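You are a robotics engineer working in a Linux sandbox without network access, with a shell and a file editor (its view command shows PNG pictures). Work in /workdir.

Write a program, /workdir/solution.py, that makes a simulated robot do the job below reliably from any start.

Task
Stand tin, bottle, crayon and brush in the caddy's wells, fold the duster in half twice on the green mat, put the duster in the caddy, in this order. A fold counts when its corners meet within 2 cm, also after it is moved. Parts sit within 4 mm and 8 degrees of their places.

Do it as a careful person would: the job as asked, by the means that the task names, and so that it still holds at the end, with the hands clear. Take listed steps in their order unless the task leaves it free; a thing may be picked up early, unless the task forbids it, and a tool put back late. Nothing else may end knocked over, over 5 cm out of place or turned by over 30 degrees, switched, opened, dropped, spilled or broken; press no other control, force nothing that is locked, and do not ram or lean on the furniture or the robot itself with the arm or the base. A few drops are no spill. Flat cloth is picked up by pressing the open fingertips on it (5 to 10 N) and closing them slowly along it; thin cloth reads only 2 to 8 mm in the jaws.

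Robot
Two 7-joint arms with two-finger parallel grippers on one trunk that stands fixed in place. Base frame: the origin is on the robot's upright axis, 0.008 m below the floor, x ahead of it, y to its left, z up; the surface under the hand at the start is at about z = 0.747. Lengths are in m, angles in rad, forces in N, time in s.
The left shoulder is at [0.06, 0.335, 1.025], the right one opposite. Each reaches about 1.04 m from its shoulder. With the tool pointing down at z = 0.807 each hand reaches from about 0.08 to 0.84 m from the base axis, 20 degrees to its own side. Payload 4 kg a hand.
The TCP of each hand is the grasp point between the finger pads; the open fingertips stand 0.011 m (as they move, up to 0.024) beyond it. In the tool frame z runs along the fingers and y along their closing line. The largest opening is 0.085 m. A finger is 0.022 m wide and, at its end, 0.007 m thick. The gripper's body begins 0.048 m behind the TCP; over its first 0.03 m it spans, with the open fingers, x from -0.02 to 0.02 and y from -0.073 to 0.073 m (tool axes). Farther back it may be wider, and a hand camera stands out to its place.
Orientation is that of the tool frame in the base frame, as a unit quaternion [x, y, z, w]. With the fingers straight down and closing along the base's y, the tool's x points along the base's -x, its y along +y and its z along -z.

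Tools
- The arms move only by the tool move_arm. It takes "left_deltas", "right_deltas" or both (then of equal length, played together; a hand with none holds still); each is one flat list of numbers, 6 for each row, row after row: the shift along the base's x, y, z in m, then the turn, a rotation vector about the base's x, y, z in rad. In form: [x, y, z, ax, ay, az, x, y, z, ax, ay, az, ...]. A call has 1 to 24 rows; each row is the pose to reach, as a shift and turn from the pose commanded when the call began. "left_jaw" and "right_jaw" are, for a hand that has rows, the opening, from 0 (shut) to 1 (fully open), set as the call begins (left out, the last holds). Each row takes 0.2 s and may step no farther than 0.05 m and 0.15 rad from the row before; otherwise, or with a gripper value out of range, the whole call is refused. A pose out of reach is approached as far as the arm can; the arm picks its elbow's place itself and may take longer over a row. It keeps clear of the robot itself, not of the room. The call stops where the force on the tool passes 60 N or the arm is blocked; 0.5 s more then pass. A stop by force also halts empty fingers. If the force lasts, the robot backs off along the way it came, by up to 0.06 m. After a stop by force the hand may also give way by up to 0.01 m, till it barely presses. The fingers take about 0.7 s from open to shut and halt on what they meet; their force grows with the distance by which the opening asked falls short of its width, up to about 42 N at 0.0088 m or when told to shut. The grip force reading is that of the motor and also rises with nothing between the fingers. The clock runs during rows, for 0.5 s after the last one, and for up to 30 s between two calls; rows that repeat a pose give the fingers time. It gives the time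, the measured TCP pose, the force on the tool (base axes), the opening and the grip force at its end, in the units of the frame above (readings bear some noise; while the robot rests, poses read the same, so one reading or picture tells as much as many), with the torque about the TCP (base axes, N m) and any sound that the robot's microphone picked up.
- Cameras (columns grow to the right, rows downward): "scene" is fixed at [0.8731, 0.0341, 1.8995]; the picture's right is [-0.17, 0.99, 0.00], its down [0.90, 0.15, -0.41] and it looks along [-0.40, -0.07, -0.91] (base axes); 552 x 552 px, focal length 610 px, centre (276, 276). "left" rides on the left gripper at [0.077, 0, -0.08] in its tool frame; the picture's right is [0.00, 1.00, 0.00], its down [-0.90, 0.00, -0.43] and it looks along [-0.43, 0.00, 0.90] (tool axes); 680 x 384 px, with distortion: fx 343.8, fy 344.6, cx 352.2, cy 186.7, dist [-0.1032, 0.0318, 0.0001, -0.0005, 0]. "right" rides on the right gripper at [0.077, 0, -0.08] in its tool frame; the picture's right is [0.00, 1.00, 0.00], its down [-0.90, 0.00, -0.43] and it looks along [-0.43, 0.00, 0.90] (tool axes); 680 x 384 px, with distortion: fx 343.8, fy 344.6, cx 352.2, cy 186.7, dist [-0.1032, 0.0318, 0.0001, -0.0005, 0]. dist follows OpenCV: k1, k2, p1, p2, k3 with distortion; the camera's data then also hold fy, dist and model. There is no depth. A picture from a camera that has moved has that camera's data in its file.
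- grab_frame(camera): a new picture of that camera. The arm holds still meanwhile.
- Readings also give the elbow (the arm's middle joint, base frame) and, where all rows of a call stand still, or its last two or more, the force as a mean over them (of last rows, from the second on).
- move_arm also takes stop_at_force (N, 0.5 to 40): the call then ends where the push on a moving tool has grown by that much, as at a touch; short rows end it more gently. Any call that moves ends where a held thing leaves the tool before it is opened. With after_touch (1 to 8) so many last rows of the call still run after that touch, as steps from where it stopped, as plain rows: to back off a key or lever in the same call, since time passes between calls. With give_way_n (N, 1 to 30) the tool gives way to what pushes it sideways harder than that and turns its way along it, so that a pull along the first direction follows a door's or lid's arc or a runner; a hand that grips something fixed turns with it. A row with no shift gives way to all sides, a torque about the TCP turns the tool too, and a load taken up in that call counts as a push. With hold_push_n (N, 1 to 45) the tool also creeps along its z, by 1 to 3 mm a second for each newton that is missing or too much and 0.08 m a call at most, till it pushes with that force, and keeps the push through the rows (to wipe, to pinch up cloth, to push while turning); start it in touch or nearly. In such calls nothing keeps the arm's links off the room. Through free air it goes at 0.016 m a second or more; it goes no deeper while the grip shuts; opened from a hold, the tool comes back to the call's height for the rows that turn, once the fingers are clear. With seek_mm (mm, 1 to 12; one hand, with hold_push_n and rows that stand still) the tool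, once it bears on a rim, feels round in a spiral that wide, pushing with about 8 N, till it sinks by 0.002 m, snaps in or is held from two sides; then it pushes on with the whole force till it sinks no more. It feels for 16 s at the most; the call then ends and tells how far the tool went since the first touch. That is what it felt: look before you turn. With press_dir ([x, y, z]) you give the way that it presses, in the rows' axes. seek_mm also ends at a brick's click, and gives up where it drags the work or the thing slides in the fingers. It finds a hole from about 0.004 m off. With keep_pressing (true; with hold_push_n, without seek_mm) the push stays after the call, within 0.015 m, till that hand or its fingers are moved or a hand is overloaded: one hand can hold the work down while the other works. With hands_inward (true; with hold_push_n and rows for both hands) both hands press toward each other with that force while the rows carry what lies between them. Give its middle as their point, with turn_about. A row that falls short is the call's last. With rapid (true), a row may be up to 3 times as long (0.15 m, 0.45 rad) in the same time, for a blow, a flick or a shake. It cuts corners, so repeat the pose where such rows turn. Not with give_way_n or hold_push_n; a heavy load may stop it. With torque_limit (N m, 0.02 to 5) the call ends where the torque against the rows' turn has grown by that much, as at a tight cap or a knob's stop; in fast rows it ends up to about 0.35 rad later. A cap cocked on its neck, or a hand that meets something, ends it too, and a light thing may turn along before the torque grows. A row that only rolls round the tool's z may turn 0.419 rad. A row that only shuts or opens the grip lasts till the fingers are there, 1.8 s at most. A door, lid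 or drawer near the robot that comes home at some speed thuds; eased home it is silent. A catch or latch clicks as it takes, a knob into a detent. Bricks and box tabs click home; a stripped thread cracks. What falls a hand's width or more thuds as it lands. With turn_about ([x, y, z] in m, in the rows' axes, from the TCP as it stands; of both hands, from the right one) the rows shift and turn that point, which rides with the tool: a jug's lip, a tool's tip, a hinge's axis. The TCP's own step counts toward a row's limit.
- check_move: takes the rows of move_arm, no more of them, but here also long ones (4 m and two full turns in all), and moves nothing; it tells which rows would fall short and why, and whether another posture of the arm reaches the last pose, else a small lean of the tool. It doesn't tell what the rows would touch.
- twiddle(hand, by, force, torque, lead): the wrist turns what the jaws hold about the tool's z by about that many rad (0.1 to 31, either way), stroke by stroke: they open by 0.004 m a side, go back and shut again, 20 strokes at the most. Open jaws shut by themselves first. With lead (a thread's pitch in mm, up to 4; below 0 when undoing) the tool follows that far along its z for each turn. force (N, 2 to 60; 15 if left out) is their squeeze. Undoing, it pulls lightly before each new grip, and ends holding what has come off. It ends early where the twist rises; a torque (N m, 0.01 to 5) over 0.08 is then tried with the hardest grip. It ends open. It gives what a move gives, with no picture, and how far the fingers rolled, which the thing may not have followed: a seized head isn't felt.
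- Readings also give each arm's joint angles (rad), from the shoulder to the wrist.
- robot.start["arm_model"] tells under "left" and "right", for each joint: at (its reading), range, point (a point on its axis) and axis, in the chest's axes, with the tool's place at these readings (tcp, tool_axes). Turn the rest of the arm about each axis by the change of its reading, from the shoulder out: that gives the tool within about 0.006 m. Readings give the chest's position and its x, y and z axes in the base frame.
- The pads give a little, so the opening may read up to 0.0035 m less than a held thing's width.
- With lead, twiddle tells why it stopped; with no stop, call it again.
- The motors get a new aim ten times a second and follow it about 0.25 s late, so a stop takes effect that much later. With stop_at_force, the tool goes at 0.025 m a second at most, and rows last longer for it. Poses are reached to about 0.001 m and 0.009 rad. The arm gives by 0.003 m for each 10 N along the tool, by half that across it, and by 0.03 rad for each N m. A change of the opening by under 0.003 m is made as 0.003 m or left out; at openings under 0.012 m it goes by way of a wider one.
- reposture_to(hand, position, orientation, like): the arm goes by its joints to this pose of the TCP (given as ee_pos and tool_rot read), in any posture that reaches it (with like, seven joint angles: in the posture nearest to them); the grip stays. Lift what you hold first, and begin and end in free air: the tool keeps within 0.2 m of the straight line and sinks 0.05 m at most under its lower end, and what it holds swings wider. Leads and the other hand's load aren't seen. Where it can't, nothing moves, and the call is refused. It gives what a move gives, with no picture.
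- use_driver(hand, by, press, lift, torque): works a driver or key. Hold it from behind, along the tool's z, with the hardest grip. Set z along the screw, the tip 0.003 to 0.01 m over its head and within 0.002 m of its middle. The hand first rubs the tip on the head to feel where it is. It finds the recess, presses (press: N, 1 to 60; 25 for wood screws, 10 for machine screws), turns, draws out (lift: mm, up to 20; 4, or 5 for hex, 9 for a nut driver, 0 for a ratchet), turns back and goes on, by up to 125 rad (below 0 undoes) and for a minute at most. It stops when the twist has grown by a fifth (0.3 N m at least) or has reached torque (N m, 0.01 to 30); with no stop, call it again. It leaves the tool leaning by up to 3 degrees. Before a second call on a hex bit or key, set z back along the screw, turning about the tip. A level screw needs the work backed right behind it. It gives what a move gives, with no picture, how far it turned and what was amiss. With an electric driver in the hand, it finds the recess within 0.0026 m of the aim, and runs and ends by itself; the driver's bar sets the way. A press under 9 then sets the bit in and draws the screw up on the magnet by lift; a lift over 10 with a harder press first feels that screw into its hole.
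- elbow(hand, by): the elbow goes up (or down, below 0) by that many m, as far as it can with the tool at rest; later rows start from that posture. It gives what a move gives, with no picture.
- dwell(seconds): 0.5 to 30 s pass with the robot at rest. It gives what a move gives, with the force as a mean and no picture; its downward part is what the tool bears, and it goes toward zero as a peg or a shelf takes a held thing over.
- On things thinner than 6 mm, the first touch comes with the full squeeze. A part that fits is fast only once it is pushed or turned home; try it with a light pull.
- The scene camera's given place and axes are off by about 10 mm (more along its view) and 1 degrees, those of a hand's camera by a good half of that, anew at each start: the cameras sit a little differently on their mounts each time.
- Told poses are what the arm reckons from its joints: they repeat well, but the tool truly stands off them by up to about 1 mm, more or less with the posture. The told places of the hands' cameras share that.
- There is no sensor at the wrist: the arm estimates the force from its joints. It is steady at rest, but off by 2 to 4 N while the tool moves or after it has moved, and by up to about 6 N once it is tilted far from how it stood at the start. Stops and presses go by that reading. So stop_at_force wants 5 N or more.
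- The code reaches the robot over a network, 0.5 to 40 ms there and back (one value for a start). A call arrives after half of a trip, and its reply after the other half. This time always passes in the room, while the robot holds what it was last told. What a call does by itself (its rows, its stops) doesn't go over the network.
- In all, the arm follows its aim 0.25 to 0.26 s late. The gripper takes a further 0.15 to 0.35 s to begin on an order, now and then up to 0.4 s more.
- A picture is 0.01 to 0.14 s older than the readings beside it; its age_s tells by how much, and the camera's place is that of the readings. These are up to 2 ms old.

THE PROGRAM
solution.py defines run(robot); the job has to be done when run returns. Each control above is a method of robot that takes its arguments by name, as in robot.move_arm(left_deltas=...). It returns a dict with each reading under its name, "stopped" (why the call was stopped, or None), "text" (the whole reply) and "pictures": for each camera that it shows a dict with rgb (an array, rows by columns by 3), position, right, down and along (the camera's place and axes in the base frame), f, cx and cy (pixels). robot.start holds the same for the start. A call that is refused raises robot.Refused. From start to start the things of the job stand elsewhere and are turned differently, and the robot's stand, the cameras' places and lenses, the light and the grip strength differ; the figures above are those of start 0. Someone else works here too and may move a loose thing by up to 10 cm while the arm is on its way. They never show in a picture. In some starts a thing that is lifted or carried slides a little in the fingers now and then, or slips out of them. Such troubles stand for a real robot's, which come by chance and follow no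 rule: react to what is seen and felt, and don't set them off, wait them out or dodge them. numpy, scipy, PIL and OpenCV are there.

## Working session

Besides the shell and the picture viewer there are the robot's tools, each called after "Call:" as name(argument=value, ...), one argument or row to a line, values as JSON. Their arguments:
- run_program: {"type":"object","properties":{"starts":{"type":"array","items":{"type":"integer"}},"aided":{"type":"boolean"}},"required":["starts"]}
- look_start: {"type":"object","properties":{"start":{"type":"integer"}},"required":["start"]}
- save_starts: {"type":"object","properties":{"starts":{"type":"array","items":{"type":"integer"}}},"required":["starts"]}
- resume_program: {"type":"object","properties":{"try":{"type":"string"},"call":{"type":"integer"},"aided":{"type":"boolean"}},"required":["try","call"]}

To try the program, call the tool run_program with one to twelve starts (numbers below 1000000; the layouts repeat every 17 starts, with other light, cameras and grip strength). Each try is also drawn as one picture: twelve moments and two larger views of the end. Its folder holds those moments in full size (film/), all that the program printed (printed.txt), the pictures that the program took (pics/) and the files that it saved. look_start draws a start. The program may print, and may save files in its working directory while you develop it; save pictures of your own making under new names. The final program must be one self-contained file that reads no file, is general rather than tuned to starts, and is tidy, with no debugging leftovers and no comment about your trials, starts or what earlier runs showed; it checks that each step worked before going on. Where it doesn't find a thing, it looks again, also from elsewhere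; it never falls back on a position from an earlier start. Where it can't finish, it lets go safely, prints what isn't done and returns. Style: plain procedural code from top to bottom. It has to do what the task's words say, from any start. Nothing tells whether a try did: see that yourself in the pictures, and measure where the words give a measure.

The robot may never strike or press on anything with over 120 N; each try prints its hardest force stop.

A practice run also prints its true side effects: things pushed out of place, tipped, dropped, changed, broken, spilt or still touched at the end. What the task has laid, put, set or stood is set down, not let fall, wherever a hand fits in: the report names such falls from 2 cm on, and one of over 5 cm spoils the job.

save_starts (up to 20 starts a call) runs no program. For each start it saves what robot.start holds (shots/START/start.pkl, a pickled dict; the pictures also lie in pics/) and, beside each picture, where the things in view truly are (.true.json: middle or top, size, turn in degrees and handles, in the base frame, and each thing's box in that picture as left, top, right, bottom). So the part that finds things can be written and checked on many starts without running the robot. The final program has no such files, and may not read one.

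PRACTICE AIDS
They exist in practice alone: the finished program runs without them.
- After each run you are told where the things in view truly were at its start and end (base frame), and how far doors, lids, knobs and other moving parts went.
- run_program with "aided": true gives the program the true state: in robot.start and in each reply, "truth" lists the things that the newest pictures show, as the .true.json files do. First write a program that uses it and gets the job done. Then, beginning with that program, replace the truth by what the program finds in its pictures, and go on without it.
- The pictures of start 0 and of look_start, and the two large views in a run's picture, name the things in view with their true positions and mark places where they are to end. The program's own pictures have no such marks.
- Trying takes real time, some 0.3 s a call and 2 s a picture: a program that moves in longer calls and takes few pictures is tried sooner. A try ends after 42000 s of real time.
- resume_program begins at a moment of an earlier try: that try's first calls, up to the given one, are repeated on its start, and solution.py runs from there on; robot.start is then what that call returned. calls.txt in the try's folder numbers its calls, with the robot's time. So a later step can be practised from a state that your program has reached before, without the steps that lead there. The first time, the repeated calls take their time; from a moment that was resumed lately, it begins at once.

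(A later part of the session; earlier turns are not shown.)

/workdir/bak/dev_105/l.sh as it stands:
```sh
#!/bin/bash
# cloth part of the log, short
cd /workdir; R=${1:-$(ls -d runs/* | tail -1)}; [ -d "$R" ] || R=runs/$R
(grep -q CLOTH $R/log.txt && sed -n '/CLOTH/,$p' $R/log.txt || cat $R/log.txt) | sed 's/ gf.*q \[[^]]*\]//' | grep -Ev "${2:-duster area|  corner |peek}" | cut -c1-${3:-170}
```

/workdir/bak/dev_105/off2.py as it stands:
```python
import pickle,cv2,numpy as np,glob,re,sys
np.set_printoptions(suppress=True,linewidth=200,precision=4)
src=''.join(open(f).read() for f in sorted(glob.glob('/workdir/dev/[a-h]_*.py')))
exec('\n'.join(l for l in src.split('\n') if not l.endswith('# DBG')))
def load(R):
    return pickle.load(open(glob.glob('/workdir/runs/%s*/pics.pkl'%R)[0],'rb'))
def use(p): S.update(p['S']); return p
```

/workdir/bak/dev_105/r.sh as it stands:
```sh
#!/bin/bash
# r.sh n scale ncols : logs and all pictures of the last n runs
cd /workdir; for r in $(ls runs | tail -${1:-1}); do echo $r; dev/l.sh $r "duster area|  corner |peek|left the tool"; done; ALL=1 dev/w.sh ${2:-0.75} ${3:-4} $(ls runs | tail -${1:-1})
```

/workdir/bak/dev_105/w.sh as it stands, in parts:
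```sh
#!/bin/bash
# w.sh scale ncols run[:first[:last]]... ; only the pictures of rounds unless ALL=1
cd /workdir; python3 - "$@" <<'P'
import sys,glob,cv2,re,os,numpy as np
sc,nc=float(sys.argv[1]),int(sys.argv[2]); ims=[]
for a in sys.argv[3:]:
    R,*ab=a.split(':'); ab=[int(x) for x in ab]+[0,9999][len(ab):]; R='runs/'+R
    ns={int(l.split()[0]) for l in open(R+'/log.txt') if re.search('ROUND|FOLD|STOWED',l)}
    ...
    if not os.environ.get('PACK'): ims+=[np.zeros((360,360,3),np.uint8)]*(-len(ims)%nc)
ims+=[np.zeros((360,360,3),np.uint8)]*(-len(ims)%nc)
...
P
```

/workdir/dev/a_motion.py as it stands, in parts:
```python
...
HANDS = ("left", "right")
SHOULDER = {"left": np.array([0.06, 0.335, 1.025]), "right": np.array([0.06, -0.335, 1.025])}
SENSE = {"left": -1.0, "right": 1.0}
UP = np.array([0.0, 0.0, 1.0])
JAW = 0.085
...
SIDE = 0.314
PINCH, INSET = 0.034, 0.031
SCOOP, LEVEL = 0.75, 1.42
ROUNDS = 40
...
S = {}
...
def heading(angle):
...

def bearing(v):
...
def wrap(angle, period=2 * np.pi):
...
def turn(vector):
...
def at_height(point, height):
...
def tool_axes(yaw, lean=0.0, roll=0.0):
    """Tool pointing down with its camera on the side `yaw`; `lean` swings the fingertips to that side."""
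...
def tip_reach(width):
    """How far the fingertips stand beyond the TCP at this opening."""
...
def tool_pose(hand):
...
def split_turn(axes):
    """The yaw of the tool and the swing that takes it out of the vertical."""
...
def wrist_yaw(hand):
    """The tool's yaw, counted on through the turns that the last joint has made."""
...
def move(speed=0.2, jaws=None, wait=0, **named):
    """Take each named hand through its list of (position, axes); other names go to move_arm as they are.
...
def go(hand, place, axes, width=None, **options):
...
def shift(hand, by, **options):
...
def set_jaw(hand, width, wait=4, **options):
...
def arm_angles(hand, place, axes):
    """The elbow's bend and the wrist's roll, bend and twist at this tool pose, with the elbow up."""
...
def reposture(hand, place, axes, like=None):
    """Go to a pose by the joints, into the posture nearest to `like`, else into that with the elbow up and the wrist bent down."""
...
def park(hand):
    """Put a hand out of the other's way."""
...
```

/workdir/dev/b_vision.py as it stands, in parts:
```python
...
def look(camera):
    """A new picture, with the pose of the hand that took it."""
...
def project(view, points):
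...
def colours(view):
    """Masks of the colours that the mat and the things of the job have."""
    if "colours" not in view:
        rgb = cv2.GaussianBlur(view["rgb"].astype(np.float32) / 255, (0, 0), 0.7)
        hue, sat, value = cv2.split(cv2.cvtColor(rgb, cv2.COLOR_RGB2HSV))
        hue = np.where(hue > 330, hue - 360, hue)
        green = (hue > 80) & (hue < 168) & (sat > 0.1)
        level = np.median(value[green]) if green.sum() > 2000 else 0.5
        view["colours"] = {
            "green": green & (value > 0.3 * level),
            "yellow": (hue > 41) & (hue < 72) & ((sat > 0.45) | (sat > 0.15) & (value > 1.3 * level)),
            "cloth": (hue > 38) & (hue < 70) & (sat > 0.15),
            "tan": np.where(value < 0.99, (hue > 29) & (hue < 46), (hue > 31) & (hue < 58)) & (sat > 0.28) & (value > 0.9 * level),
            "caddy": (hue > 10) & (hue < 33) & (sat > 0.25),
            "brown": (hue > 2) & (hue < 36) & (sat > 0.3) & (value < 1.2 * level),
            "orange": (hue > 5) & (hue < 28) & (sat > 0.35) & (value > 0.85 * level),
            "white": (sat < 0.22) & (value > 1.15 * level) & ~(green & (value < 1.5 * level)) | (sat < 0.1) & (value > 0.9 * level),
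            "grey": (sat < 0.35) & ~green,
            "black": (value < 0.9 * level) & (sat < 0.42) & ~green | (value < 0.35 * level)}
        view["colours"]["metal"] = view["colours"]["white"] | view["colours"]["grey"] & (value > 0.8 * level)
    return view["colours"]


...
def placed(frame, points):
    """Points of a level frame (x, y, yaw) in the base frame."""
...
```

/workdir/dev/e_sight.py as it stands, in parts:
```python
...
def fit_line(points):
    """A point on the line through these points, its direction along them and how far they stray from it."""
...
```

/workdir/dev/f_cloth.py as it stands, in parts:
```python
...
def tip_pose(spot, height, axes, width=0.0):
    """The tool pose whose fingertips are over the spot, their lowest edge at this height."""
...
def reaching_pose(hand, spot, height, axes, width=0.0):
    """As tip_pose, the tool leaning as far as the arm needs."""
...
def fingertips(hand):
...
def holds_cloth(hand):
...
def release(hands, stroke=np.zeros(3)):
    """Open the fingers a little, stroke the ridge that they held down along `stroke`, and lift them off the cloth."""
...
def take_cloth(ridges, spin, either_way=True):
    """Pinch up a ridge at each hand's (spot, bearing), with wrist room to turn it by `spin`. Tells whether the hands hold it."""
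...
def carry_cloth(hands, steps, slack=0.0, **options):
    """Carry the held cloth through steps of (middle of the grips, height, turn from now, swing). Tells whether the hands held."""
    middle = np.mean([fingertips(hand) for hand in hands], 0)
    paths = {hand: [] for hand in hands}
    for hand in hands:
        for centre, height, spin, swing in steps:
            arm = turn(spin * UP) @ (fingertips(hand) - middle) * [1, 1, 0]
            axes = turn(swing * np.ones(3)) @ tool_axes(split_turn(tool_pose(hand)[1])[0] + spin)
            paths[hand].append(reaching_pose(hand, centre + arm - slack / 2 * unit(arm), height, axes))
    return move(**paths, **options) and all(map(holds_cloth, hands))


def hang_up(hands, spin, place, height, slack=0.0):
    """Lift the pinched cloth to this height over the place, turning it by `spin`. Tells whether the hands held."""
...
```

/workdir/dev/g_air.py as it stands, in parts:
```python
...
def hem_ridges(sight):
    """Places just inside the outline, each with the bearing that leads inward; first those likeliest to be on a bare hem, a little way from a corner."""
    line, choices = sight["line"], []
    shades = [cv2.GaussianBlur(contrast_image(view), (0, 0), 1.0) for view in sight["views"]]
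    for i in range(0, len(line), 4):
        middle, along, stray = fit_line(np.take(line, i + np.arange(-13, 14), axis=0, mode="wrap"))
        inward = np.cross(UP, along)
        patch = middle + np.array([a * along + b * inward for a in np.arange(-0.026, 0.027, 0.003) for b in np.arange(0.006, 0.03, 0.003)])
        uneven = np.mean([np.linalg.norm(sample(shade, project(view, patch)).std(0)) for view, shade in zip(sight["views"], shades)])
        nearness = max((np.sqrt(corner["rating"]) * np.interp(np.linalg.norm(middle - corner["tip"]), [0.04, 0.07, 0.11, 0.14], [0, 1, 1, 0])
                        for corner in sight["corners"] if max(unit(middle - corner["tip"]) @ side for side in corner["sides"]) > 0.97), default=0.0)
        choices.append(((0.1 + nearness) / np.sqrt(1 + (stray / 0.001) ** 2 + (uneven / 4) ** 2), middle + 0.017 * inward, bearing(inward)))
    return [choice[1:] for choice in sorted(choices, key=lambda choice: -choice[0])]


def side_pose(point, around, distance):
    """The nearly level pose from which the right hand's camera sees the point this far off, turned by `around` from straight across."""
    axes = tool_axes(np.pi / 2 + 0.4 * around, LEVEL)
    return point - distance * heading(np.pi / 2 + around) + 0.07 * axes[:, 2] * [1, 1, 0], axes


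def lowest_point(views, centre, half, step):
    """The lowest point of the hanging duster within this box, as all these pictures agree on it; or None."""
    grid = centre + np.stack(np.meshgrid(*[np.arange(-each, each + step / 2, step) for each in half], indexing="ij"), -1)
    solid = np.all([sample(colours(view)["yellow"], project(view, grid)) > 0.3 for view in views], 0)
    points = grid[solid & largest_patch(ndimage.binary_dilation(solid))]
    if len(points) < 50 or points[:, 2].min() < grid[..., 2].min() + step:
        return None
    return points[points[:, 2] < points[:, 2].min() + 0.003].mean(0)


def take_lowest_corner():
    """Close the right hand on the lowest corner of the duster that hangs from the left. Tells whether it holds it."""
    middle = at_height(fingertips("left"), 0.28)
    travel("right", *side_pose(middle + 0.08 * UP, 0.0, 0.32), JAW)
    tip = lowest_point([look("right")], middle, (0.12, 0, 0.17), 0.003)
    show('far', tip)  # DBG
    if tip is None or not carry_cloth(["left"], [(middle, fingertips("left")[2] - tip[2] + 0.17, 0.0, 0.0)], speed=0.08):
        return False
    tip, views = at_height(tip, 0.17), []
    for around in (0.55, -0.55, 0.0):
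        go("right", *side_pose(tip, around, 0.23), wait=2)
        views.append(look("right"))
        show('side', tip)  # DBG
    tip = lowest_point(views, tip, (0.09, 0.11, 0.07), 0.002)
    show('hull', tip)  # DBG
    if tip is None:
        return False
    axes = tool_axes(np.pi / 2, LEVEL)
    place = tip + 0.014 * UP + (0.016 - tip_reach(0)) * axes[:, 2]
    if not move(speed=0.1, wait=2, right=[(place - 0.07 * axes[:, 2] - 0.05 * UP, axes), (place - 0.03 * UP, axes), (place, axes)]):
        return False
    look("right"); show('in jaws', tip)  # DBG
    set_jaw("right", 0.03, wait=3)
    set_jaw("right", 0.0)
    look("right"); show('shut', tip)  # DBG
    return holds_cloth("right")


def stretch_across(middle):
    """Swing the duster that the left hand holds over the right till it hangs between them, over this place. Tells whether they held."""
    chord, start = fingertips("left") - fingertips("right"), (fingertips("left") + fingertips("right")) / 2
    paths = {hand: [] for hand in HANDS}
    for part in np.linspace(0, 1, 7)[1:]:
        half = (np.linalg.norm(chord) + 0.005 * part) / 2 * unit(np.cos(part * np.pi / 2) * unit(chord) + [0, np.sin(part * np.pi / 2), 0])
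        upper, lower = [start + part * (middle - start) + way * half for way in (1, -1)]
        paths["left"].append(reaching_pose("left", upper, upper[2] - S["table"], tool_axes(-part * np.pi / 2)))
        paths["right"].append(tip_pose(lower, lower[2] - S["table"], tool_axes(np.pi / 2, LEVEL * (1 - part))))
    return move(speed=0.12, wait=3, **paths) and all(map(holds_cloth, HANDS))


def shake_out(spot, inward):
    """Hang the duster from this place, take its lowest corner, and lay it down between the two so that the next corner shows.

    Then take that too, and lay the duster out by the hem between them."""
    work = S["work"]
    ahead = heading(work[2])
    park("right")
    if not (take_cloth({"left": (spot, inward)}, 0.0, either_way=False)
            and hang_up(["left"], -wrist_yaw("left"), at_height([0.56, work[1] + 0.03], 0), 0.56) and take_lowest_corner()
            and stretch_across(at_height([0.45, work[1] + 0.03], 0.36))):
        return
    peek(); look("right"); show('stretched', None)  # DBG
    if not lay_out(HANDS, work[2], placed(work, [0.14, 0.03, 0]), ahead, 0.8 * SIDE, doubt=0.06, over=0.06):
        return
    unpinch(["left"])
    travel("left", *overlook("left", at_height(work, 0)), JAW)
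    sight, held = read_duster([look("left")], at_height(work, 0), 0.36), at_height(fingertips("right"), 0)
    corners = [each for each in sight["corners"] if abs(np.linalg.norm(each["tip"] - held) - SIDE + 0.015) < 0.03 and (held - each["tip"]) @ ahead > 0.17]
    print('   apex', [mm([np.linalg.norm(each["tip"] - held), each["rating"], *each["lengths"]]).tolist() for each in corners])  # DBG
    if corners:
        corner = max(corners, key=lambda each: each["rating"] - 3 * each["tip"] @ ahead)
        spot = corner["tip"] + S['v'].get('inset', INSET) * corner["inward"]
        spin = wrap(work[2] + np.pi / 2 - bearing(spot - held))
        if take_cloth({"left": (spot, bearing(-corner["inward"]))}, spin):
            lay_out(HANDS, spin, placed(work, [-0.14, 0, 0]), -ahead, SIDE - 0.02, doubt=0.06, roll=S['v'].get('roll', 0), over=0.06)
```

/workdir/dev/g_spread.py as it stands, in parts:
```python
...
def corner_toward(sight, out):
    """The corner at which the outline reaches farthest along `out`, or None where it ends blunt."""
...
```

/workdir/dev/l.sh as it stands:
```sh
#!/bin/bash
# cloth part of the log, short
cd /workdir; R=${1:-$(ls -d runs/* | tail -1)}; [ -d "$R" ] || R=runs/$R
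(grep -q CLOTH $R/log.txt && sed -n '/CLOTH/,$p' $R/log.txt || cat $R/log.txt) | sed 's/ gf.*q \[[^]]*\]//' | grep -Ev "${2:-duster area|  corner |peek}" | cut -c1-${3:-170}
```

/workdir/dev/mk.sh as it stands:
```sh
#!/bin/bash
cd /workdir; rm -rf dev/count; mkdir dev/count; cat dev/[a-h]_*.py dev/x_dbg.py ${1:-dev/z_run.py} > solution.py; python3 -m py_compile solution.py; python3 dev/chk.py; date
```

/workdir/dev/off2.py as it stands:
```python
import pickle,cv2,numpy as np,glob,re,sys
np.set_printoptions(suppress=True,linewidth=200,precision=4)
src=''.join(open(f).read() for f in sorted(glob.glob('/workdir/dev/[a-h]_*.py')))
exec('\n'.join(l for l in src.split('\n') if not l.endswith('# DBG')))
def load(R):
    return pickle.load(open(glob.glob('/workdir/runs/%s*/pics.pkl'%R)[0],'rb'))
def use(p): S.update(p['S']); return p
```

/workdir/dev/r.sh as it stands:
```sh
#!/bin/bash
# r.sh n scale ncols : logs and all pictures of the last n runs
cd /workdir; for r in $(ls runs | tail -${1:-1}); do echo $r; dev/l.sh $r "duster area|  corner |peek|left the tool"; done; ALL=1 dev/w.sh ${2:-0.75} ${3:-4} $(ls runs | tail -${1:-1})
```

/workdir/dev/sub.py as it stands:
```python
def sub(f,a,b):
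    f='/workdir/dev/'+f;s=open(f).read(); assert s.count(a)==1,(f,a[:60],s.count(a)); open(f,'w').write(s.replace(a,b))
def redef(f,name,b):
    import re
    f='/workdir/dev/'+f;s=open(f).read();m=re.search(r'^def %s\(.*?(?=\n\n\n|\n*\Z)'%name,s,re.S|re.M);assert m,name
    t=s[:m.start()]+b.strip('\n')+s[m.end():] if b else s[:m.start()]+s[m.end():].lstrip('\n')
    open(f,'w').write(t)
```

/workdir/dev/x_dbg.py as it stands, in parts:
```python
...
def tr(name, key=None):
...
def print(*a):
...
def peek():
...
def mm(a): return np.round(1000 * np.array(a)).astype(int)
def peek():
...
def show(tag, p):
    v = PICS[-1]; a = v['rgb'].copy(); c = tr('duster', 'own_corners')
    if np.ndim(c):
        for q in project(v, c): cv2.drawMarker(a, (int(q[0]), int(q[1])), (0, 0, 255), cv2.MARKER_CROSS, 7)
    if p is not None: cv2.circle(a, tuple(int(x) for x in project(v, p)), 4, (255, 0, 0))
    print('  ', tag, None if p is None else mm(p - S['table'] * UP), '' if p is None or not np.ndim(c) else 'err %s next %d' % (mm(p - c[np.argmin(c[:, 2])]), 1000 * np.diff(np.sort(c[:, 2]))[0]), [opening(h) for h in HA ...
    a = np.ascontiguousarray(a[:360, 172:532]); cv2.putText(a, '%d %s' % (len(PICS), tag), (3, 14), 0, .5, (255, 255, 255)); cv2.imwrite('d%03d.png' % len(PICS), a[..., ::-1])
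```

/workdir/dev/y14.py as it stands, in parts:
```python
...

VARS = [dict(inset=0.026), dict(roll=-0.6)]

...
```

```bash
cd /workdir; cat > /tmp/k.py <<'P'
exec(open('/workdir/dev/off2.py').read())
P=load('106')
import re
L=[l for l in open('/workdir/runs/106_start131/moves.txt')]
for n in (9,10,11,12,13,16):
    p=use(P[n-1])
    for h in HANDS:
        q=[l for l in L if h in l and float(l.split()[1])<=p['t']+.01][-1]
        pl,ax,_=p['hands'][h]
        print(n,h,np.round(arm_angles(h,pl,ax),2),re.findall(r'\[[^]]*\]',q)[1])
S['table']=.745
for hang in ([.5,.08],[.56,.08],[.5,.22],[.56,.22]):
  for yaw in (1.0,1.2,1.4,1.57):
    o=[]
    for a,d in ((.5,.23),(-.5,.23),(0,.32),(0,.07)):
        ax=tool_axes(yaw+.3*a,1.42); pl=at_height(hang,.19)-d*heading(yaw+a)+.07*ax[:,2]*[1,1,0]
        o.append(np.round(arm_angles('right',pl,ax),1))
    print(hang,yaw,*o)
P
python3 /tmp/k.py
```

```text
9 left [0.85 0.01 1.64 0.08] [0.5, 0.2, 0.7, 0.9, -0.2, 1.7, 0.1]
9 right [1.59 1.55 1.36 2.28] [0.2, 0.7, 0.1, 1.6, -1.6, 1.4, 2.3]
10 left [0.94 0.   1.62 0.07] [0.5, 0.2, 0.7, 1.0, -0.2, 1.6, 0.1]
10 right [0.   1.43 1.49 1.67] [0.3, 1.7, 0.1, 0.0, -1.5, 1.5, 1.7]
11 left [0.95 0.   1.62 0.07] [0.5, 0.2, 0.7, 1.0, -0.2, 1.6, 0.1]
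11 right [1.94 2.27 1.28 2.98] [0.5, 1.0, -0.0, 1.9, -2.2, 1.3, 3.0]
12 left [0.95 0.   1.62 0.07] [0.5, 0.2, 0.7, 1.0, -0.2, 1.6, 0.1]
12 right [1.41 1.74 1.27 2.54] [0.3, 1.1, 0.0, 1.4, -1.8, 1.3, 2.5]
13 left [0.94 0.   1.62 0.07] [0.5, 0.2, 0.7, 1.0, -0.2, 1.6, 0.1]
13 right [1.25 1.82 1.13 2.37] [0.5, 1.1, 0.0, 1.3, -1.8, 1.1, 2.4]
16 left [ 1.38 -0.    1.54 -1.85] [0.1, 0.2, 0.5, 1.4, -0.1, 1.6, 2.0]
16 right [ 0.   -0.    2.14  0.68] [0.9, 0.9, 0.0, 0.1, -0.0, 2.1, 0.7]
[0.5, 0.08] 1.0 [2.2 1.9 1.4 3.1] [ 2.8 -3.   1.1 -3.1] [2.8 1.7 1.4 2.8] [ 2.3  2.7  1.4 -3.1]
[0.5, 0.08] 1.2 [1.9 1.6 1.4 2.9] [2.8 2.4 1.2 3. ] [ 2.5  1.5  1.4 -3. ] [2.2 2.3 1.4 3.1]
[0.5, 0.08] 1.4 [1.6 1.4 1.5 2.6] [ 2.6  1.9  1.4 -3.1] [2.1 1.4 1.5 3. ] [2.  2.  1.3 2.9]
[0.5, 0.08] 1.57 [1.3 1.3 1.6 2.4] [ 2.4  1.7  1.4 -3.1] [1.8 1.2 1.5 2.8] [1.8 1.7 1.3 2.8]
[0.56, 0.08] 1.0 [2.1 1.9 1.4 3. ] [2.7 3.  1.3 3.1] [2.6 1.9 1.4 3.1] [2.1 2.6 1.3 3.1]
[0.56, 0.08] 1.2 [1.7 1.6 1.4 2.7] [2.6 2.4 1.4 3.1] [ 2.3  1.6  1.4 -3.1] [2.  2.2 1.3 2.9]
[0.56, 0.08] 1.4 [1.4 1.4 1.5 2.4] [ 2.4  1.9  1.5 -3. ] [1.9 1.4 1.5 2.8] [1.8 1.9 1.3 2.8]
[0.56, 0.08] 1.57 [1.  1.3 1.6 2.2] [2.2 1.6 1.4 3. ] [1.6 1.3 1.6 2.6] [1.6 1.7 1.3 2.6]
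[0.5, 0.22] 1.0 [2.2 2.3 1.4 3.1] [ 2.4 -2.7  1.6  3.1] [2.8 2.7 1.2 3. ] [2.  3.  1.2 3.1]
[0.5, 0.22] 1.2 [1.9 2.  1.3 2.9] [ 2.5  3.   1.5 -3.1] [ 2.5  2.1  1.4 -3.1] [1.9 2.6 1.2 3. ]
[0.5, 0.22] 1.4 [1.6 1.7 1.3 2.6] [ 2.4  2.5  1.5 -3.1] [2.2 1.7 1.4 3.1] [1.8 2.2 1.2 2.8]
[0.5, 0.22] 1.57 [1.3 1.5 1.4 2.4] [ 2.3  2.1  1.4 -3.1] [1.9 1.5 1.4 2.8] [1.6 2.  1.2 2.7]
[0.56, 0.22] 1.0 [2.  2.2 1.3 3. ] [ 2.3 -2.9  1.5  3.1] [2.6 2.6 1.4 3.1] [1.9 2.8 1.1 3. ]
[0.56, 0.22] 1.2 [1.7 1.9 1.3 2.7] [ 2.4  2.9  1.5 -3.1] [ 2.3  2.1  1.5 -3.1] [1.8 2.5 1.1 2.9]
[0.56, 0.22] 1.4 [1.3 1.6 1.3 2.4] [ 2.3  2.4  1.4 -3.1] [2.  1.7 1.4 2.9] [1.6 2.1 1.1 2.7]
[0.56, 0.22] 1.57 [0.9 1.5 1.5 2.2] [2.1 2.  1.4 3. ] [1.7 1.5 1.4 2.6] [1.4 1.9 1.2 2.5]
```

```bash
cd /workdir; cat > /tmp/k.py <<'P'
exec(open('/workdir/dev/off2.py').read())
P=load('106'); o=[]
for n in (4,5,6):
    p=use(P[n-1]); a=p['rgb'].copy(); m=colours(p)['yellow']; b=a.copy(); b[~m]//=4
    o.append(np.vstack([a[:260,200:600],b[:260,200:600]]))
cv2.imwrite('/workdir/dev/t.png',np.hstack(o)[...,::-1])
P
python3 /tmp/k.py
```

```text
(no output)
```

View /workdir/dev/t.png

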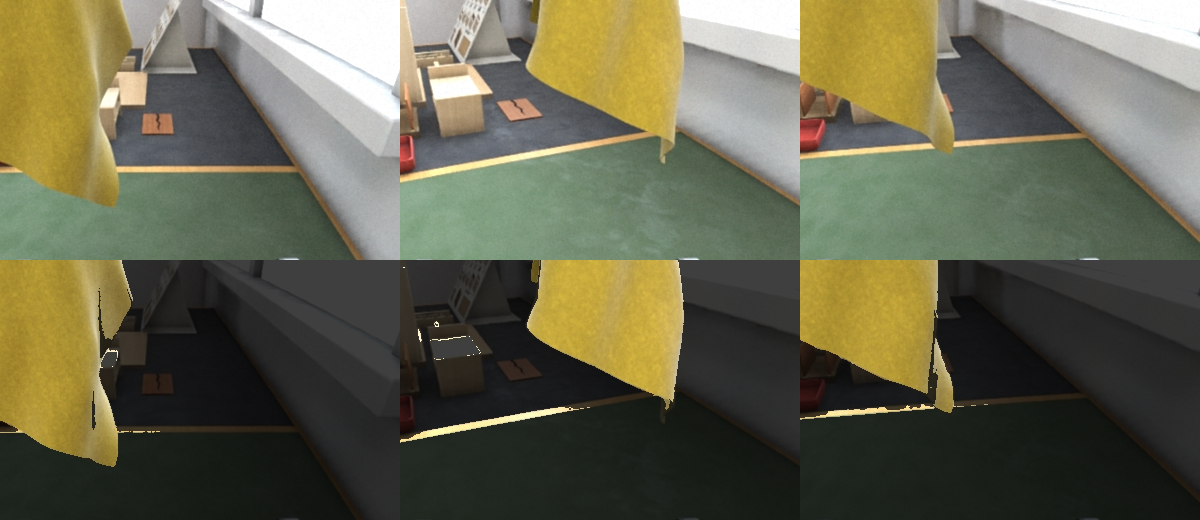

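```bash
cd /workdir; python3 - <<'P'
import json,glob,numpy as np
for s in range(17):
    d={}
    for f in glob.glob('shots/%d/pics/*.true.json'%s):
        j=json.load(open(f)); 
        for t in (j if isinstance(j,list) else j.get('things',j.get('truth'))): d[t['name']+str('centre' in t)]=t
    m=[t for t in d.values() if t['name']=='green mat'][0]; c=d['caddyTrue']
    z=m['top'][2] if 'top' in m else m['centre'][2]
    print(s,m.get('top'),round(m['yaw']),c['centre'][:2],[(t['name'][:10],t['centre'][:2],round(2*(t['centre'][2]-z),2)) for t in d.values() if 'centre' in t and 2*(t['centre'][2]-z)>0.085])
P
```

```text
0 [0.649, -0.023, 0.747] 89 [0.52, -0.303] []
1 [0.618, 0.039, 0.748] 96 [0.531, -0.255] []
2 [0.706, 0.01, 0.737] 99 [0.625, -0.274] []
3 [0.622, -0.061, 0.734] 88 [0.572, -0.255] []
4 [0.686, 0.054, 0.743] 102 [0.743, -0.21] []
5 [0.73, -0.123, 0.735] 88 [0.691, -0.337] []
6 [0.725, -0.088, 0.744] 87 [0.56, -0.394] []
7 [0.654, -0.172, 0.733] 77 [0.574, -0.454] []
8 [0.682, 0.086, 0.746] 93 [0.536, -0.235] []
9 [0.693, 0.015, 0.735] 104 [0.65, -0.247] []
10 [0.661, 0.054, 0.747] 92 [0.585, -0.165] []
11 [0.702, 0.046, 0.743] 99 [0.739, -0.237] []
12 [0.607, 0.163, 0.743] 98 [0.495, -0.105] []
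13 [0.669, -0.101, 0.731] 90 [0.512, -0.404] []
14 [0.655, 0.008, 0.735] 87 [0.692, -0.29] []
15 [0.687, -0.132, 0.741] 83 [0.529, -0.422] []
16 [0.581, 0.129, 0.747] 94 [0.448, -0.195] []
```

```bash
cd /workdir; cat > /tmp/p.py <<'P'
import sys; sys.path.insert(0,'/workdir/dev')
from sub import *
sub('a_motion.py','SCOOP, LEVEL = 0.75, 1.42','SCOOP, LEVEL = 0.75, 1.55')
redef('g_air.py','side_pose','''
def side_pose(point, around, distance):
    """The level pose from which the right hand's camera, beneath the hand, looks across at the point from this far and this far around."""
    axes = tool_axes(0.3 * around - np.pi / 2, -LEVEL)
    return point - distance * heading(np.pi / 2 + around) + 0.08 * axes[:, 2] + 0.02 * UP, axes
''')
sub('g_air.py','colours(view)["yellow"], project(view, grid)) > 0.3','colours(view)["cloth aloft"], project(view, grid)) > 0.1')
sub('b_vision.py','''            "tan": np''','''            "cloth aloft": (hue > 41) & (hue < 70) & (sat > 0.17),
            "tan": np''')
redef('g_air.py','take_lowest_corner','''
def take_lowest_corner():
    """Close the right hand on the lowest corner of the duster that hangs from the left. Tells whether it holds it."""
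    middle = at_height(fingertips("left"), 0.32)
    reposture("right", *side_pose(middle, 0.0, 0.34), like=[0.0, 0.6, 0.0, 1.7, -1.4, 1.5, -0.6])
    tip, views = lowest_point([look("right")], middle, (0.15, 0, 0.16), 0.003), []
    show('far', tip)  # DBG
    if tip is None:
        return False
    for around in (0.5, -0.5, 0.0):
        go("right", *side_pose(tip, around, 0.25), JAW, wait=2)
        views.append(look("right"))
        show('side', tip)  # DBG
    axes = tool_axes(-np.pi / 2, -LEVEL)
    for short in (0.05, 0.0):
        tip = lowest_point(views, tip, (0.09, 0.11, 0.07), 0.002)
        show('hull', tip)  # DBG
        if tip is None or not go("right", tip + (0.015 - short / 2) * UP + (0.014 - tip_reach(0) - short) * axes[:, 2], axes, speed=0.1, wait=2):
            return False
        views.append(look("right"))
    show('in jaws', tip)  # DBG
    set_jaw("right", 0.03, wait=3)
    set_jaw("right", 0.0)
    look("right"); show('shut', tip)  # DBG
    return holds_cloth("right")
''')
sub('g_air.py','tool_axes(-part * np.pi / 2)))','tool_axes(part * np.pi / 2)))')
sub('g_air.py','''tip_pose(lower, lower[2] - S["table"], tool_axes(np.pi / 2, LEVEL * (1 - part))))''','''tip_pose(lower, lower[2] - S["table"], turn([0, -0.9 * part, 0]) @ tool_axes(-np.pi / 2, -LEVEL * (1 - 0.8 * part))))''')
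sub('g_air.py','''{"left": (spot, inward)}''','''{"left": (spot, outward)}''')
sub('g_air.py','def shake_out(spot, inward)','def shake_out(spot, outward)')
sub('g_air.py','bearing(inward)))','bearing(-inward)))')
sub('g_air.py','''at_height([0.56, work[1] + 0.03], 0), 0.56)''','''at_height([0.56, work[1] - 0.03], 0), 0.66)''')
sub('g_air.py','at_height([0.45, work[1] + 0.03], 0.36)','at_height([0.42, work[1] + 0.03], 0.36)')
sub('f_cloth.py','''            axes = turn(swing * np.ones(3)) @ tool_axes(split_turn(tool_pose(hand)[1])[0] + spin)
''','''            out = bearing(centre + arm - SHOULDER[hand])
            axes = turn(swing * np.ones(3)) @ tool_axes(np.clip(wrist_yaw(hand) + spin, out - 2.75, out + 2.75))
''')
sub('g_air.py','''    corners = [each for each in sight["corners"] if abs(np.linalg.norm(each["tip"] - held) - SIDE + 0.015) < 0.03 and (held - each["tip"]) @ ahead > 0.17]
    print('   apex', [mm([np.linalg.norm(each["tip"] - held), each["rating"], *each["lengths"]]).tolist() for each in corners])  # DBG
    if corners:
        corner = max(corners, key=lambda each: each["rating"] - 3 * each["tip"] @ ahead)
        spot = corner["tip"] + S['v'].get('inset', INSET) * corner["inward"]
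        spin = wrap(work[2] + np.pi / 2 - bearing(spot - held))
        if take_cloth({"left": (spot, bearing(-corner["inward"]))}, spin):
''','''    ridge = next_corner(sight, held, ahead)
    if ridge:
        spin = wrap(work[2] + np.pi / 2 - bearing(ridge[0] - held))
        if take_cloth({"left": ridge}, spin):
''')
sub('g_air.py','''def shake_out(''','''def next_corner(sight, held, ahead):
    """The ridge by which to take the corner at the end of the hem that trails from the held corner, even if its tip is tucked in; or None."""
    line = sight["line"]
    if not len(line):
        return None
    apex = np.argmin(line @ heading(bearing(ahead) + 0.35))
    middle, along, stray = fit_line(np.take(line, apex + np.arange(80, 8, -1), axis=0, mode="wrap"))
    out = heading(bearing(along) + np.pi / 4)
    tip = middle + ((held - middle) @ along + SIDE - 0.012) * along
    corner = corner_toward(sight, out)
    tucked = tip @ out - (line @ out).max()
    print('   apex', mm([stray, np.cross(held - middle, along)[2], tucked, (held - line[apex]) @ ahead]), corner and mm([np.linalg.norm(corner["tip"] - held), corner["rating"]]))  # DBG
    if corner and np.linalg.norm(corner["tip"] - tip) < 0.035:
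        return corner["tip"] + S['v'].get('inset', INSET) * corner["inward"], bearing(-corner["inward"])
    return (tip - max(tucked + 0.013, INSET) * out, bearing(out)) if tucked < 0.06 and stray < 0.004 and along @ ahead < -0.5 else None


def shake_out(''')
sub('x_dbg.py',"a = np.ascontiguousarray(a[:360, 172:532]);","a = np.ascontiguousarray(a[:360, 172:532][::-1, ::-1]);")
sub('y14.py',"+ 150)","+ 200)")
P
python3 /tmp/p.py; sed -i 's/shake_out(spot, outward)/shake_out(spot, ridge)/; s/(spot, outward)}/(spot, ridge)}/' dev/g_air.py; dev/mk.sh dev/y14.py
```

```text
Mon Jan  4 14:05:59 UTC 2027
```

Call:
resume_program(
  try="105_start131",
  call=107,
  aided=true,
)

```text
start 131: the program ran to its end; ended at 392 s after 113 calls; force stops 0; side effects: none; picture: runs/107_start131/film.png
truly, at the start (base frame, m): caddy middle [0.495, -0.105, 0.744], turned -176.0 degrees; wax tin middle [0.352, 0.119, 0.745], turned 85.0 degrees; oil bottle middle [0.624, 0.196, 0.771], turned 50.0 degrees; filler crayon middle [0.407, 0.155, 0.764], turned 40.0 degrees; buffing brush middle [0.576, 0.114, 0.747], turned -164.0 degrees; duster middle [0.473, 0.398, 0.753], its own corners [[0.573, 0.458, 0.732], [0.492, 0.406, 0.732], [0.38, 0.27, 0.732], [0.473, 0.454, 0.732]], 27% lying open; green mat top [0.607, 0.163, 0.731], turned 98.0 degrees; caddy top [0.493, -0.072, 0.736], turned 4.0 degrees; scrap tray middle [0.323, 0.616, 0.742], turned -82.0 degrees; shelf unit middle [0.466, 0.773, 0.779], turned -82.0 degrees; cherry insert middle [0.378, 0.768, 0.768], turned -82.0 degrees
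truly, at the end (base frame, m): caddy middle [0.495, -0.105, 0.744], turned -176.0 degrees; wax tin middle [0.584, -0.212, 0.758], turned 32.0 degrees; oil bottle middle [0.523, -0.217, 0.783], turned -5.0 degrees; filler crayon middle [0.47, -0.221, 0.776], turned -4.0 degrees; buffing brush middle [0.415, -0.226, 0.759], turned 95.0 degrees; duster middle [0.486, 0.29, 0.735], its own corners [[0.573, 0.479, 0.732], [0.318, 0.397, 0.732], [0.379, 0.103, 0.732], [0.665, 0.184, 0.732]], 84% lying open; green mat top [0.607, 0.163, 0.731], turned 98.0 degrees; caddy top [0.493, -0.072, 0.736], turned 4.0 degrees; scrap tray middle [0.323, 0.616, 0.742], turned -82.0 degrees
```

```bash
cd /workdir; dev/r.sh 1 0.6 8 | grep -v side
```

```text
107_start131
  0 CLOTH [0.511 0.269 0.127]
  2 ROUND 0 187.5 area 0.24 211/0 159/0 1/0 355/0
  2 VAR {'inset': 0.026}
  2    pinched 34 {'left': ([0.422, 0.332], 0.0017)}
  2   !reposture 220.5 right [0.5602, -0.0206, 1.0694] F [-0.9, 0.9, -0.5] w 0.0847 
  3    far [581 239 289] err [ -6 -52  -5] next 86 [0.0017, 0.0847]
  6    hull [584 286 297] err [-4 -5  3] next 86 [0.0017, 0.0847]
  7    hull [584 286 297] err [-4 -5  3] next 86 [0.0017, 0.0847]
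  8    in jaws [584 286 297] err [-4 -5  3] next 86 [0.0017, 0.0847]
  9    shut [584 286 297] err [-1 -5  3] next 86 [0.0017, 0.0017]
 11    stretched None  [0.0017, 0.0017]
 12    apex [ 13 -20 149  89] None
 14 ROUND 1 268.7 area 0.27 1/0 153/0 23/0 287/0
 14 VAR {'roll': -0.6}
 14    pinched 34 {'left': ([0.62, 0.18], 0.0017)}
 14   !reposture 306.7 right [0.5598, -0.0209, 1.0697] F [-0.8, 2.3, 0.4] w 0.0852 
 15    far [500 239 316] err [  6 -40  -2] next 80 [0.0017, 0.0852]
 18    hull [493 277 323] err [-1 -2  5] next 80 [0.0017, 0.0852]
 19    hull [493 277 323] err [-1 -2  5] next 80 [0.0017, 0.0852]
 20    in jaws [493 277 323] err [-1 -2  5] next 80 [0.0017, 0.0852]
 21    shut [493 277 323] err [-1 -1  4] next 79 [0.0017, 0.0017]
 23    stretched None  [0.0017, 0.0017]
 24    apex [  1   6  16 217] [282 409]
 24    pinched 34 {'left': ([0.457, 0.301], 0.0)}
 24    pinched 40 {'left': ([0.457, 0.301], 0.0031)}
 26 ROUND 2 391.7 area 0.83 7/0 43/0 17/0 0/0
```

View /workdir/dev/t.png

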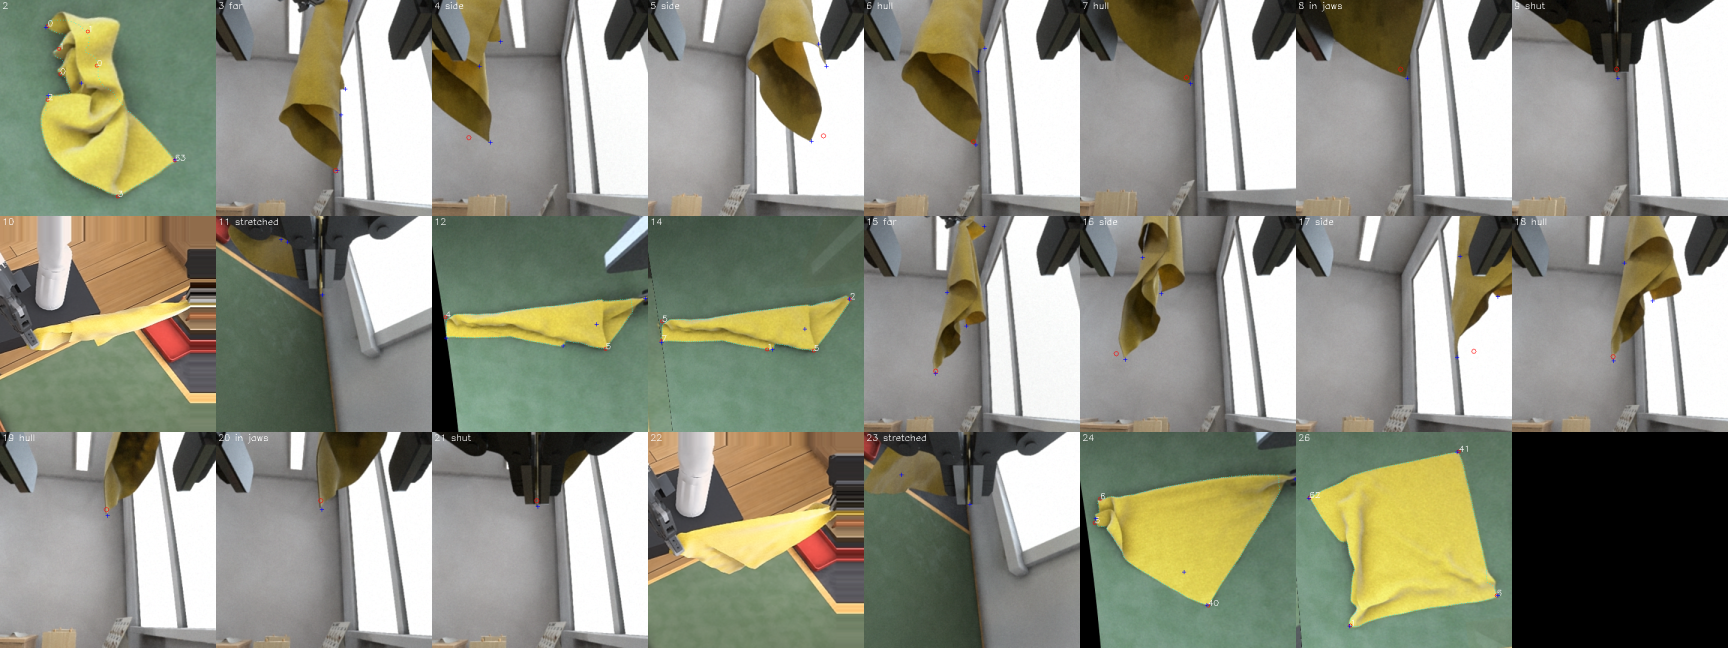

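```bash
cd /workdir; cp dev/g_air.py bak/g_air_T.py; cat > /tmp/p.py <<'P'
import sys; sys.path.insert(0,'/workdir/dev')
from sub import *
redef('g_air.py','next_corner','')
redef('g_air.py','stretch_across','''
def holding_at(point, axes):
    """The tool pose that has the shut fingertips at this point."""
    return point - tip_reach(0) * axes[:, 2], axes


def hand_over(top):
    """Raise the right hand's corner to this point, the duster's other end coming down, and let that go. Tells whether the right hand held."""
    upper, lower = fingertips("left"), fingertips("right")
    aside = top + [-0.08, 0.2, -0.16]
    if not move(speed=0.16, wait=1,
                left=[holding_at((upper + aside) / 2 + [-0.06, 0.08, 0], tool_axes(-0.5, 0.7)), holding_at(aside, tool_axes(-1.0, 0.7))],
                right=[holding_at((lower + top) / 2, turn([LEVEL, 0, 0]) @ tool_axes(0.0)), holding_at(top, tool_axes(np.pi / 2, LEVEL))]):
        return False
    set_jaw("left", JAW)
    shift("left", [0.02, 0.05, 0.06])
    return holds_cloth("right")


def run_down_hem():
    """Put the left hand's fingers loosely round the hem under the right hand's corner, slide them down to the next corner and close them.

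    Tells whether both hands hold."""
    def oc(tag):  # DBG
        look("left"); show(tag, None); c = tr('duster', 'own_corners'); p, a = tool_pose("left")  # DBG
        if np.ndim(c): print('      C', mm((c[np.argmax(c[:, 2])] - fingertips("right")) @ tool_pose("right")[1]), 'BD', mm((c[np.argsort(c[:, 2])[1:3]] - fingertips("left")) @ a).tolist())  # DBG
    corner, axes = fingertips("right") + [0, -0.012, 0.018], tool_axes(-np.pi / 2, LEVEL)
    if not move(wait=3, left=[holding_at(corner + [0, 0.12, -0.055], axes)]):
        return False
    oc('before')  # DBG
    if not go("left", *holding_at(corner + [0, 0.02, -0.055], axes), 0.05, speed=0.08, wait=1):
        return False
    oc('round')  # DBG
    set_jaw("left", S['v'].get('gap', 0.007))
    oc('loose')  # DBG
    for drop in (0.11, 0.17, 0.23, SIDE - 0.018):
        holder = tool_axes(np.pi / 2, 0.85)
        if not move(speed=0.06, left=[holding_at(corner + [0, S['v'].get('off', 0.0), -drop], axes)], right=[holding_at(corner - holder @ [0.018, 0, -0.012], holder)]):
            return False
        oc('drop')  # DBG
    look("right"); show('above', None)  # DBG
    set_jaw("left", 0.0)
    oc('shut')  # DBG
    return all(map(holds_cloth, HANDS))


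def lay_by_hem():
    """Swing the hem that the hands hold from upright to level, lay the duster out away from the robot, and let go."""
    work, ahead = S["work"], heading(S["work"][2])
    length, start = np.linalg.norm(fingertips("left") - fingertips("right")), (fingertips("left") + fingertips("right")) / 2
    steps = [(start + part * (placed(work, [-0.12, 0, 0.42]) - start), part) for part in np.linspace(0, 1, 7)[1:]]
    drops = [(placed(work, [0.15 - back, 0, height]), 1.0) for back, height in ((0.36, 0.34), (0.34, 0.31), (0.25, 0.24), (0.02, 0.03), (0.0, 0.012))]
    for marks in (steps, drops):
        paths = {hand: [] for hand in HANDS}
        for middle, part in marks:
            half = length / 2 * (np.sin(part * np.pi / 2) * np.cross(UP, ahead) - np.cos(part * np.pi / 2) * UP)
            lean = 0.85 * np.cross(heading(np.pi / 2 - part * np.pi / 4), UP)
            for hand, axes in (("left", tool_axes(part * work[2] - np.pi / 2, LEVEL * (1 - part))),
                               ("right", turn(lean) @ tool_axes(np.pi / 2 + part * (work[2] - 0.75 * np.pi)))):
                point = middle - SENSE[hand] * half
                paths[hand].append(reaching_pose(hand, point, point[2] - S["table"] - 0.006, axes) if part > 0.6 else holding_at(point, axes))
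        if not (move(speed=0.1, wait=2, **paths) and all(map(holds_cloth, HANDS))):
            return
        peek()  # DBG
    release(["left"], 0.05 * ahead)
''')
redef('g_air.py','shake_out','''
def shake_out(spot, ridge):
    """Hang the duster from this place, take its lowest corner and the next one, and lay it out by the hem between them."""
    place = at_height([0.56, S["work"][1] - 0.03], 0)
    park("right")
    if (take_cloth({"left": (spot, ridge)}, 0.0, either_way=False) and hang_up(["left"], -wrist_yaw("left"), place, 0.66)
            and take_lowest_corner() and hand_over(place + 0.56 * UP) and run_down_hem()):
        lay_by_hem()
''')
sub('x_dbg.py',"[::-1, ::-1]);","[::(1 if v['down'][2] < 0.5 else -1), ::(1 if v['down'][2] < 0.5 else -1)]);")
sub('y14.py',"VARS = [dict(inset=0.026), dict(roll=-0.6)]","VARS = [dict(), dict(off=0.01)]")
sub('g_air.py',"        show('side', tip)  # DBG\n","")
P
python3 /tmp/p.py; dev/mk.sh dev/y14.py
```

```text
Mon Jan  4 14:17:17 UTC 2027
```

Call:
resume_program(
  try="105_start131",
  call=107,
  aided=true,
)

```text
start 131: the program ran to its end; ended at 414 s after 124 calls; force stops 1, the hardest at 68 N; side effects: none; picture: runs/108_start131/film.png
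truly, at the start (base frame, m): caddy middle [0.495, -0.105, 0.744], turned -176.0 degrees; wax tin middle [0.352, 0.119, 0.745], turned 85.0 degrees; oil bottle middle [0.624, 0.196, 0.771], turned 50.0 degrees; filler crayon middle [0.407, 0.155, 0.764], turned 40.0 degrees; buffing brush middle [0.576, 0.114, 0.747], turned -164.0 degrees; duster middle [0.473, 0.398, 0.753], its own corners [[0.573, 0.458, 0.732], [0.492, 0.406, 0.732], [0.38, 0.27, 0.732], [0.473, 0.454, 0.732]], 27% lying open; green mat top [0.607, 0.163, 0.731], turned 98.0 degrees; caddy top [0.493, -0.072, 0.736], turned 4.0 degrees; scrap tray middle [0.323, 0.616, 0.742], turned -82.0 degrees; shelf unit middle [0.466, 0.773, 0.779], turned -82.0 degrees; cherry insert middle [0.378, 0.768, 0.768], turned -82.0 degrees
truly, at the end (base frame, m): caddy middle [0.495, -0.105, 0.744], turned -176.0 degrees; wax tin middle [0.584, -0.212, 0.758], turned 32.0 degrees; oil bottle middle [0.523, -0.217, 0.783], turned -5.0 degrees; filler crayon middle [0.47, -0.221, 0.776], turned -4.0 degrees; buffing brush middle [0.415, -0.226, 0.759], turned 95.0 degrees; duster middle [0.6, 0.239, 0.743], its own corners [[0.603, 0.27, 0.731], [0.59, 0.197, 0.732], [0.592, 0.113, 0.732], [0.695, 0.328, 0.732]], 27% lying open; green mat top [0.607, 0.163, 0.731], turned 98.0 degrees; caddy top [0.493, -0.072, 0.736], turned 4.0 degrees; scrap tray middle [0.323, 0.616, 0.742], turned -82.0 degrees
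```

```bash
cd /workdir; dev/r.sh 1 0.6 8 | grep -v "drop\|hull"
```

```text
108_start131
  0 CLOTH [0.511 0.269 0.127]
  2 ROUND 0 187.5 area 0.24 211/0 159/0 1/0 355/0
  2 VAR {}
  2    pinched 34 {'left': ([0.422, 0.332], 0.0019)}
  2   !reposture 220.6 right [0.5606, -0.0215, 1.0694] F [-0.3, 1.4, 0.1] w 0.0847 
  3    far [593 239 310] err [ -6 -13   1] next 103 [0.0019, 0.0847]
  8    in jaws [593 253 319] err [-6  1 10] next 102 [0.0019, 0.0847]
  9    shut [593 253 319] err [ -1 -12   9] next 102 [0.0019, 0.0017]
 10    before None  [0.0847, 0.0017]
 10       C [23  1 -1] BD [[-240, 67, 128], [-233, 40, 143]]
 11    round None  [0.0499, 0.0017]
 11       C [23  1 -1] BD [[-240, 67, 30], [-233, 39, 45]]
 12    loose None  [0.0072, 0.0017]
 12       C [24  1 -1] BD [[-236, 32, 50], [-232, 40, 47]]
 12   !short [0.56  0.251 1.2  ] 258.3 left [0.5601, 0.251, 1.1998] F [0.0, -2.5, -4.1] w 0.0072 ['right hand out of reach, approached as far as the arm can: row 6 (row 6
 12   !short [0.56  0.206 1.304] 258.3 right [0.5598, 0.2066, 1.3015] F [-0.6, -0.7, 1.4] w 0.0017 ['right hand out of reach, approached as far as the arm can: row 6 (row
 12   !short [0.696 0.295 1.257] 261.9 left [0.591, 0.2752, 1.336] F [-6.7, 43.4, 21.4] w 0.0072 ['right hand out of reach, approached as far as the arm can: row 13 (row 
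 12   !short [0.711 0.294 1.259] 261.9 right [0.5744, 0.2159, 1.3438] F [7.6, -45.3, -22.1] w 0.0017 ['right hand out of reach, approached as far as the arm can: row 13 (
 12   !stop 263.9 left [0.596, 0.2853, 1.3293] F [1.7, -2.1, -1.4] w 0.0245 ['stops so far: 1', 'stopped in row 5 (left hand): the arm was blocked (hand on the other arm)
 12   !stop 263.9 right [0.5958, 0.2276, 1.3484] F [-0.4, -1.5, 1.3] w 0.0235 ['stops so far: 1', 'stopped in row 5 (left hand): the arm was blocked (hand on the other ar
 14 ROUND 1 272.0 area 0.15 186/2 267/25 173/1 238/0
 14 VAR {'off': 0.01}
 14    pinched 34 {'left': ([0.547, 0.17], 0.0024)}
 14   !reposture 304.5 right [0.5604, -0.0207, 1.0696] F [-1.0, 0.8, 3.2] w 0.0852 ['stops so far: 1']
 15    far [577 239 406] err [ -1 -22 -10] next 40 [0.0019, 0.0852]
 20    in jaws [577 258 419] err [-1 -4  4] next 41 [0.0019, 0.0852]
 21    shut [577 258 419] err [-1 -9  2] next 39 [0.0019, 0.0017]
 22    before None  [0.0852, 0.0017]
 22       C [16  1 -5] BD [[-247, 30, 163], [-238, -60, 154]]
 23    round None  [0.0504, 0.0017]
 23       C [16  1 -5] BD [[-248, 34, 65], [-241, -57, 52]]
 24    loose None  [0.0113, 0.0017]
 24       C [16  1 -5] BD [[-248, 27, 67], [-240, -47, 25]]
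 24   !stop 339.6 left [0.5604, 0.256, 1.2064] F [1.5, -4.6, -1.2] w 0.0113 ['right hand out of reach, approached as far as the arm can: row 6 (row 6: joint 4 at its end 
 24   !stop 339.6 right [0.5661, 0.218, 1.2628] F [-0.2, 1.3, -1.8] w 0.0017 ['right hand out of reach, approached as far as the arm can: row 6 (row 6: joint 4 at its end
 24   !stop 342.6 left [0.5574, 0.248, 1.3103] F [0.2, -3.7, -2.9] w 0.0115 ['stops so far: 3, the hardest at 68 N', 'stopped in row 12 (left hand): the force on the tool
 24   !stop 342.6 right [0.5495, 0.2044, 1.3217] F [-0.3, -3.5, 2.4] w 0.0017 ['stops so far: 3, the hardest at 68 N', 'stopped in row 12 (left hand): the force on the to
 26 ROUND 2 352.4 area 0.16 274/11 433/0 267/9 0/54
 26 VAR {}
 26    pinched 34 {'left': ([0.59, 0.194], 0.0019)}
 26   !reposture 384.9 right [0.5599, -0.021, 1.0698] F [-0.7, 2.5, 1.5] w 0.0852 ['stops so far: 3, the hardest at 68 N']
 27    far [557 239 382] err [-13 -38  -4] next 7 [0.0017, 0.0852]
 32    in jaws [561 216 389] err [-10 -62   4] next 7 [0.0017, 0.0852]
 33    shut [561 216 389] err [ -7 -61   4] next 7 [0.0017, 0.0]
 33   !short [0.634 0.283 1.229] 405.5 left [0.5836, 0.2522, 1.4248] F [1.0, -2.9, -2.8] w 0.0017 ['left hand out of reach, approached as far as the arm can: row 3 (row 3
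 33   !short [0.548 0.26  1.462] 410.0 left [0.5838, 0.2525, 1.4266] F [2.5, -0.1, -1.7] w 0.0235 ['left hand out of reach, approached as far as the arm can: row 1 (row 1
 35 ROUND 3 414.4 area 0.26 204/0 133/0 155/0 185/0
```

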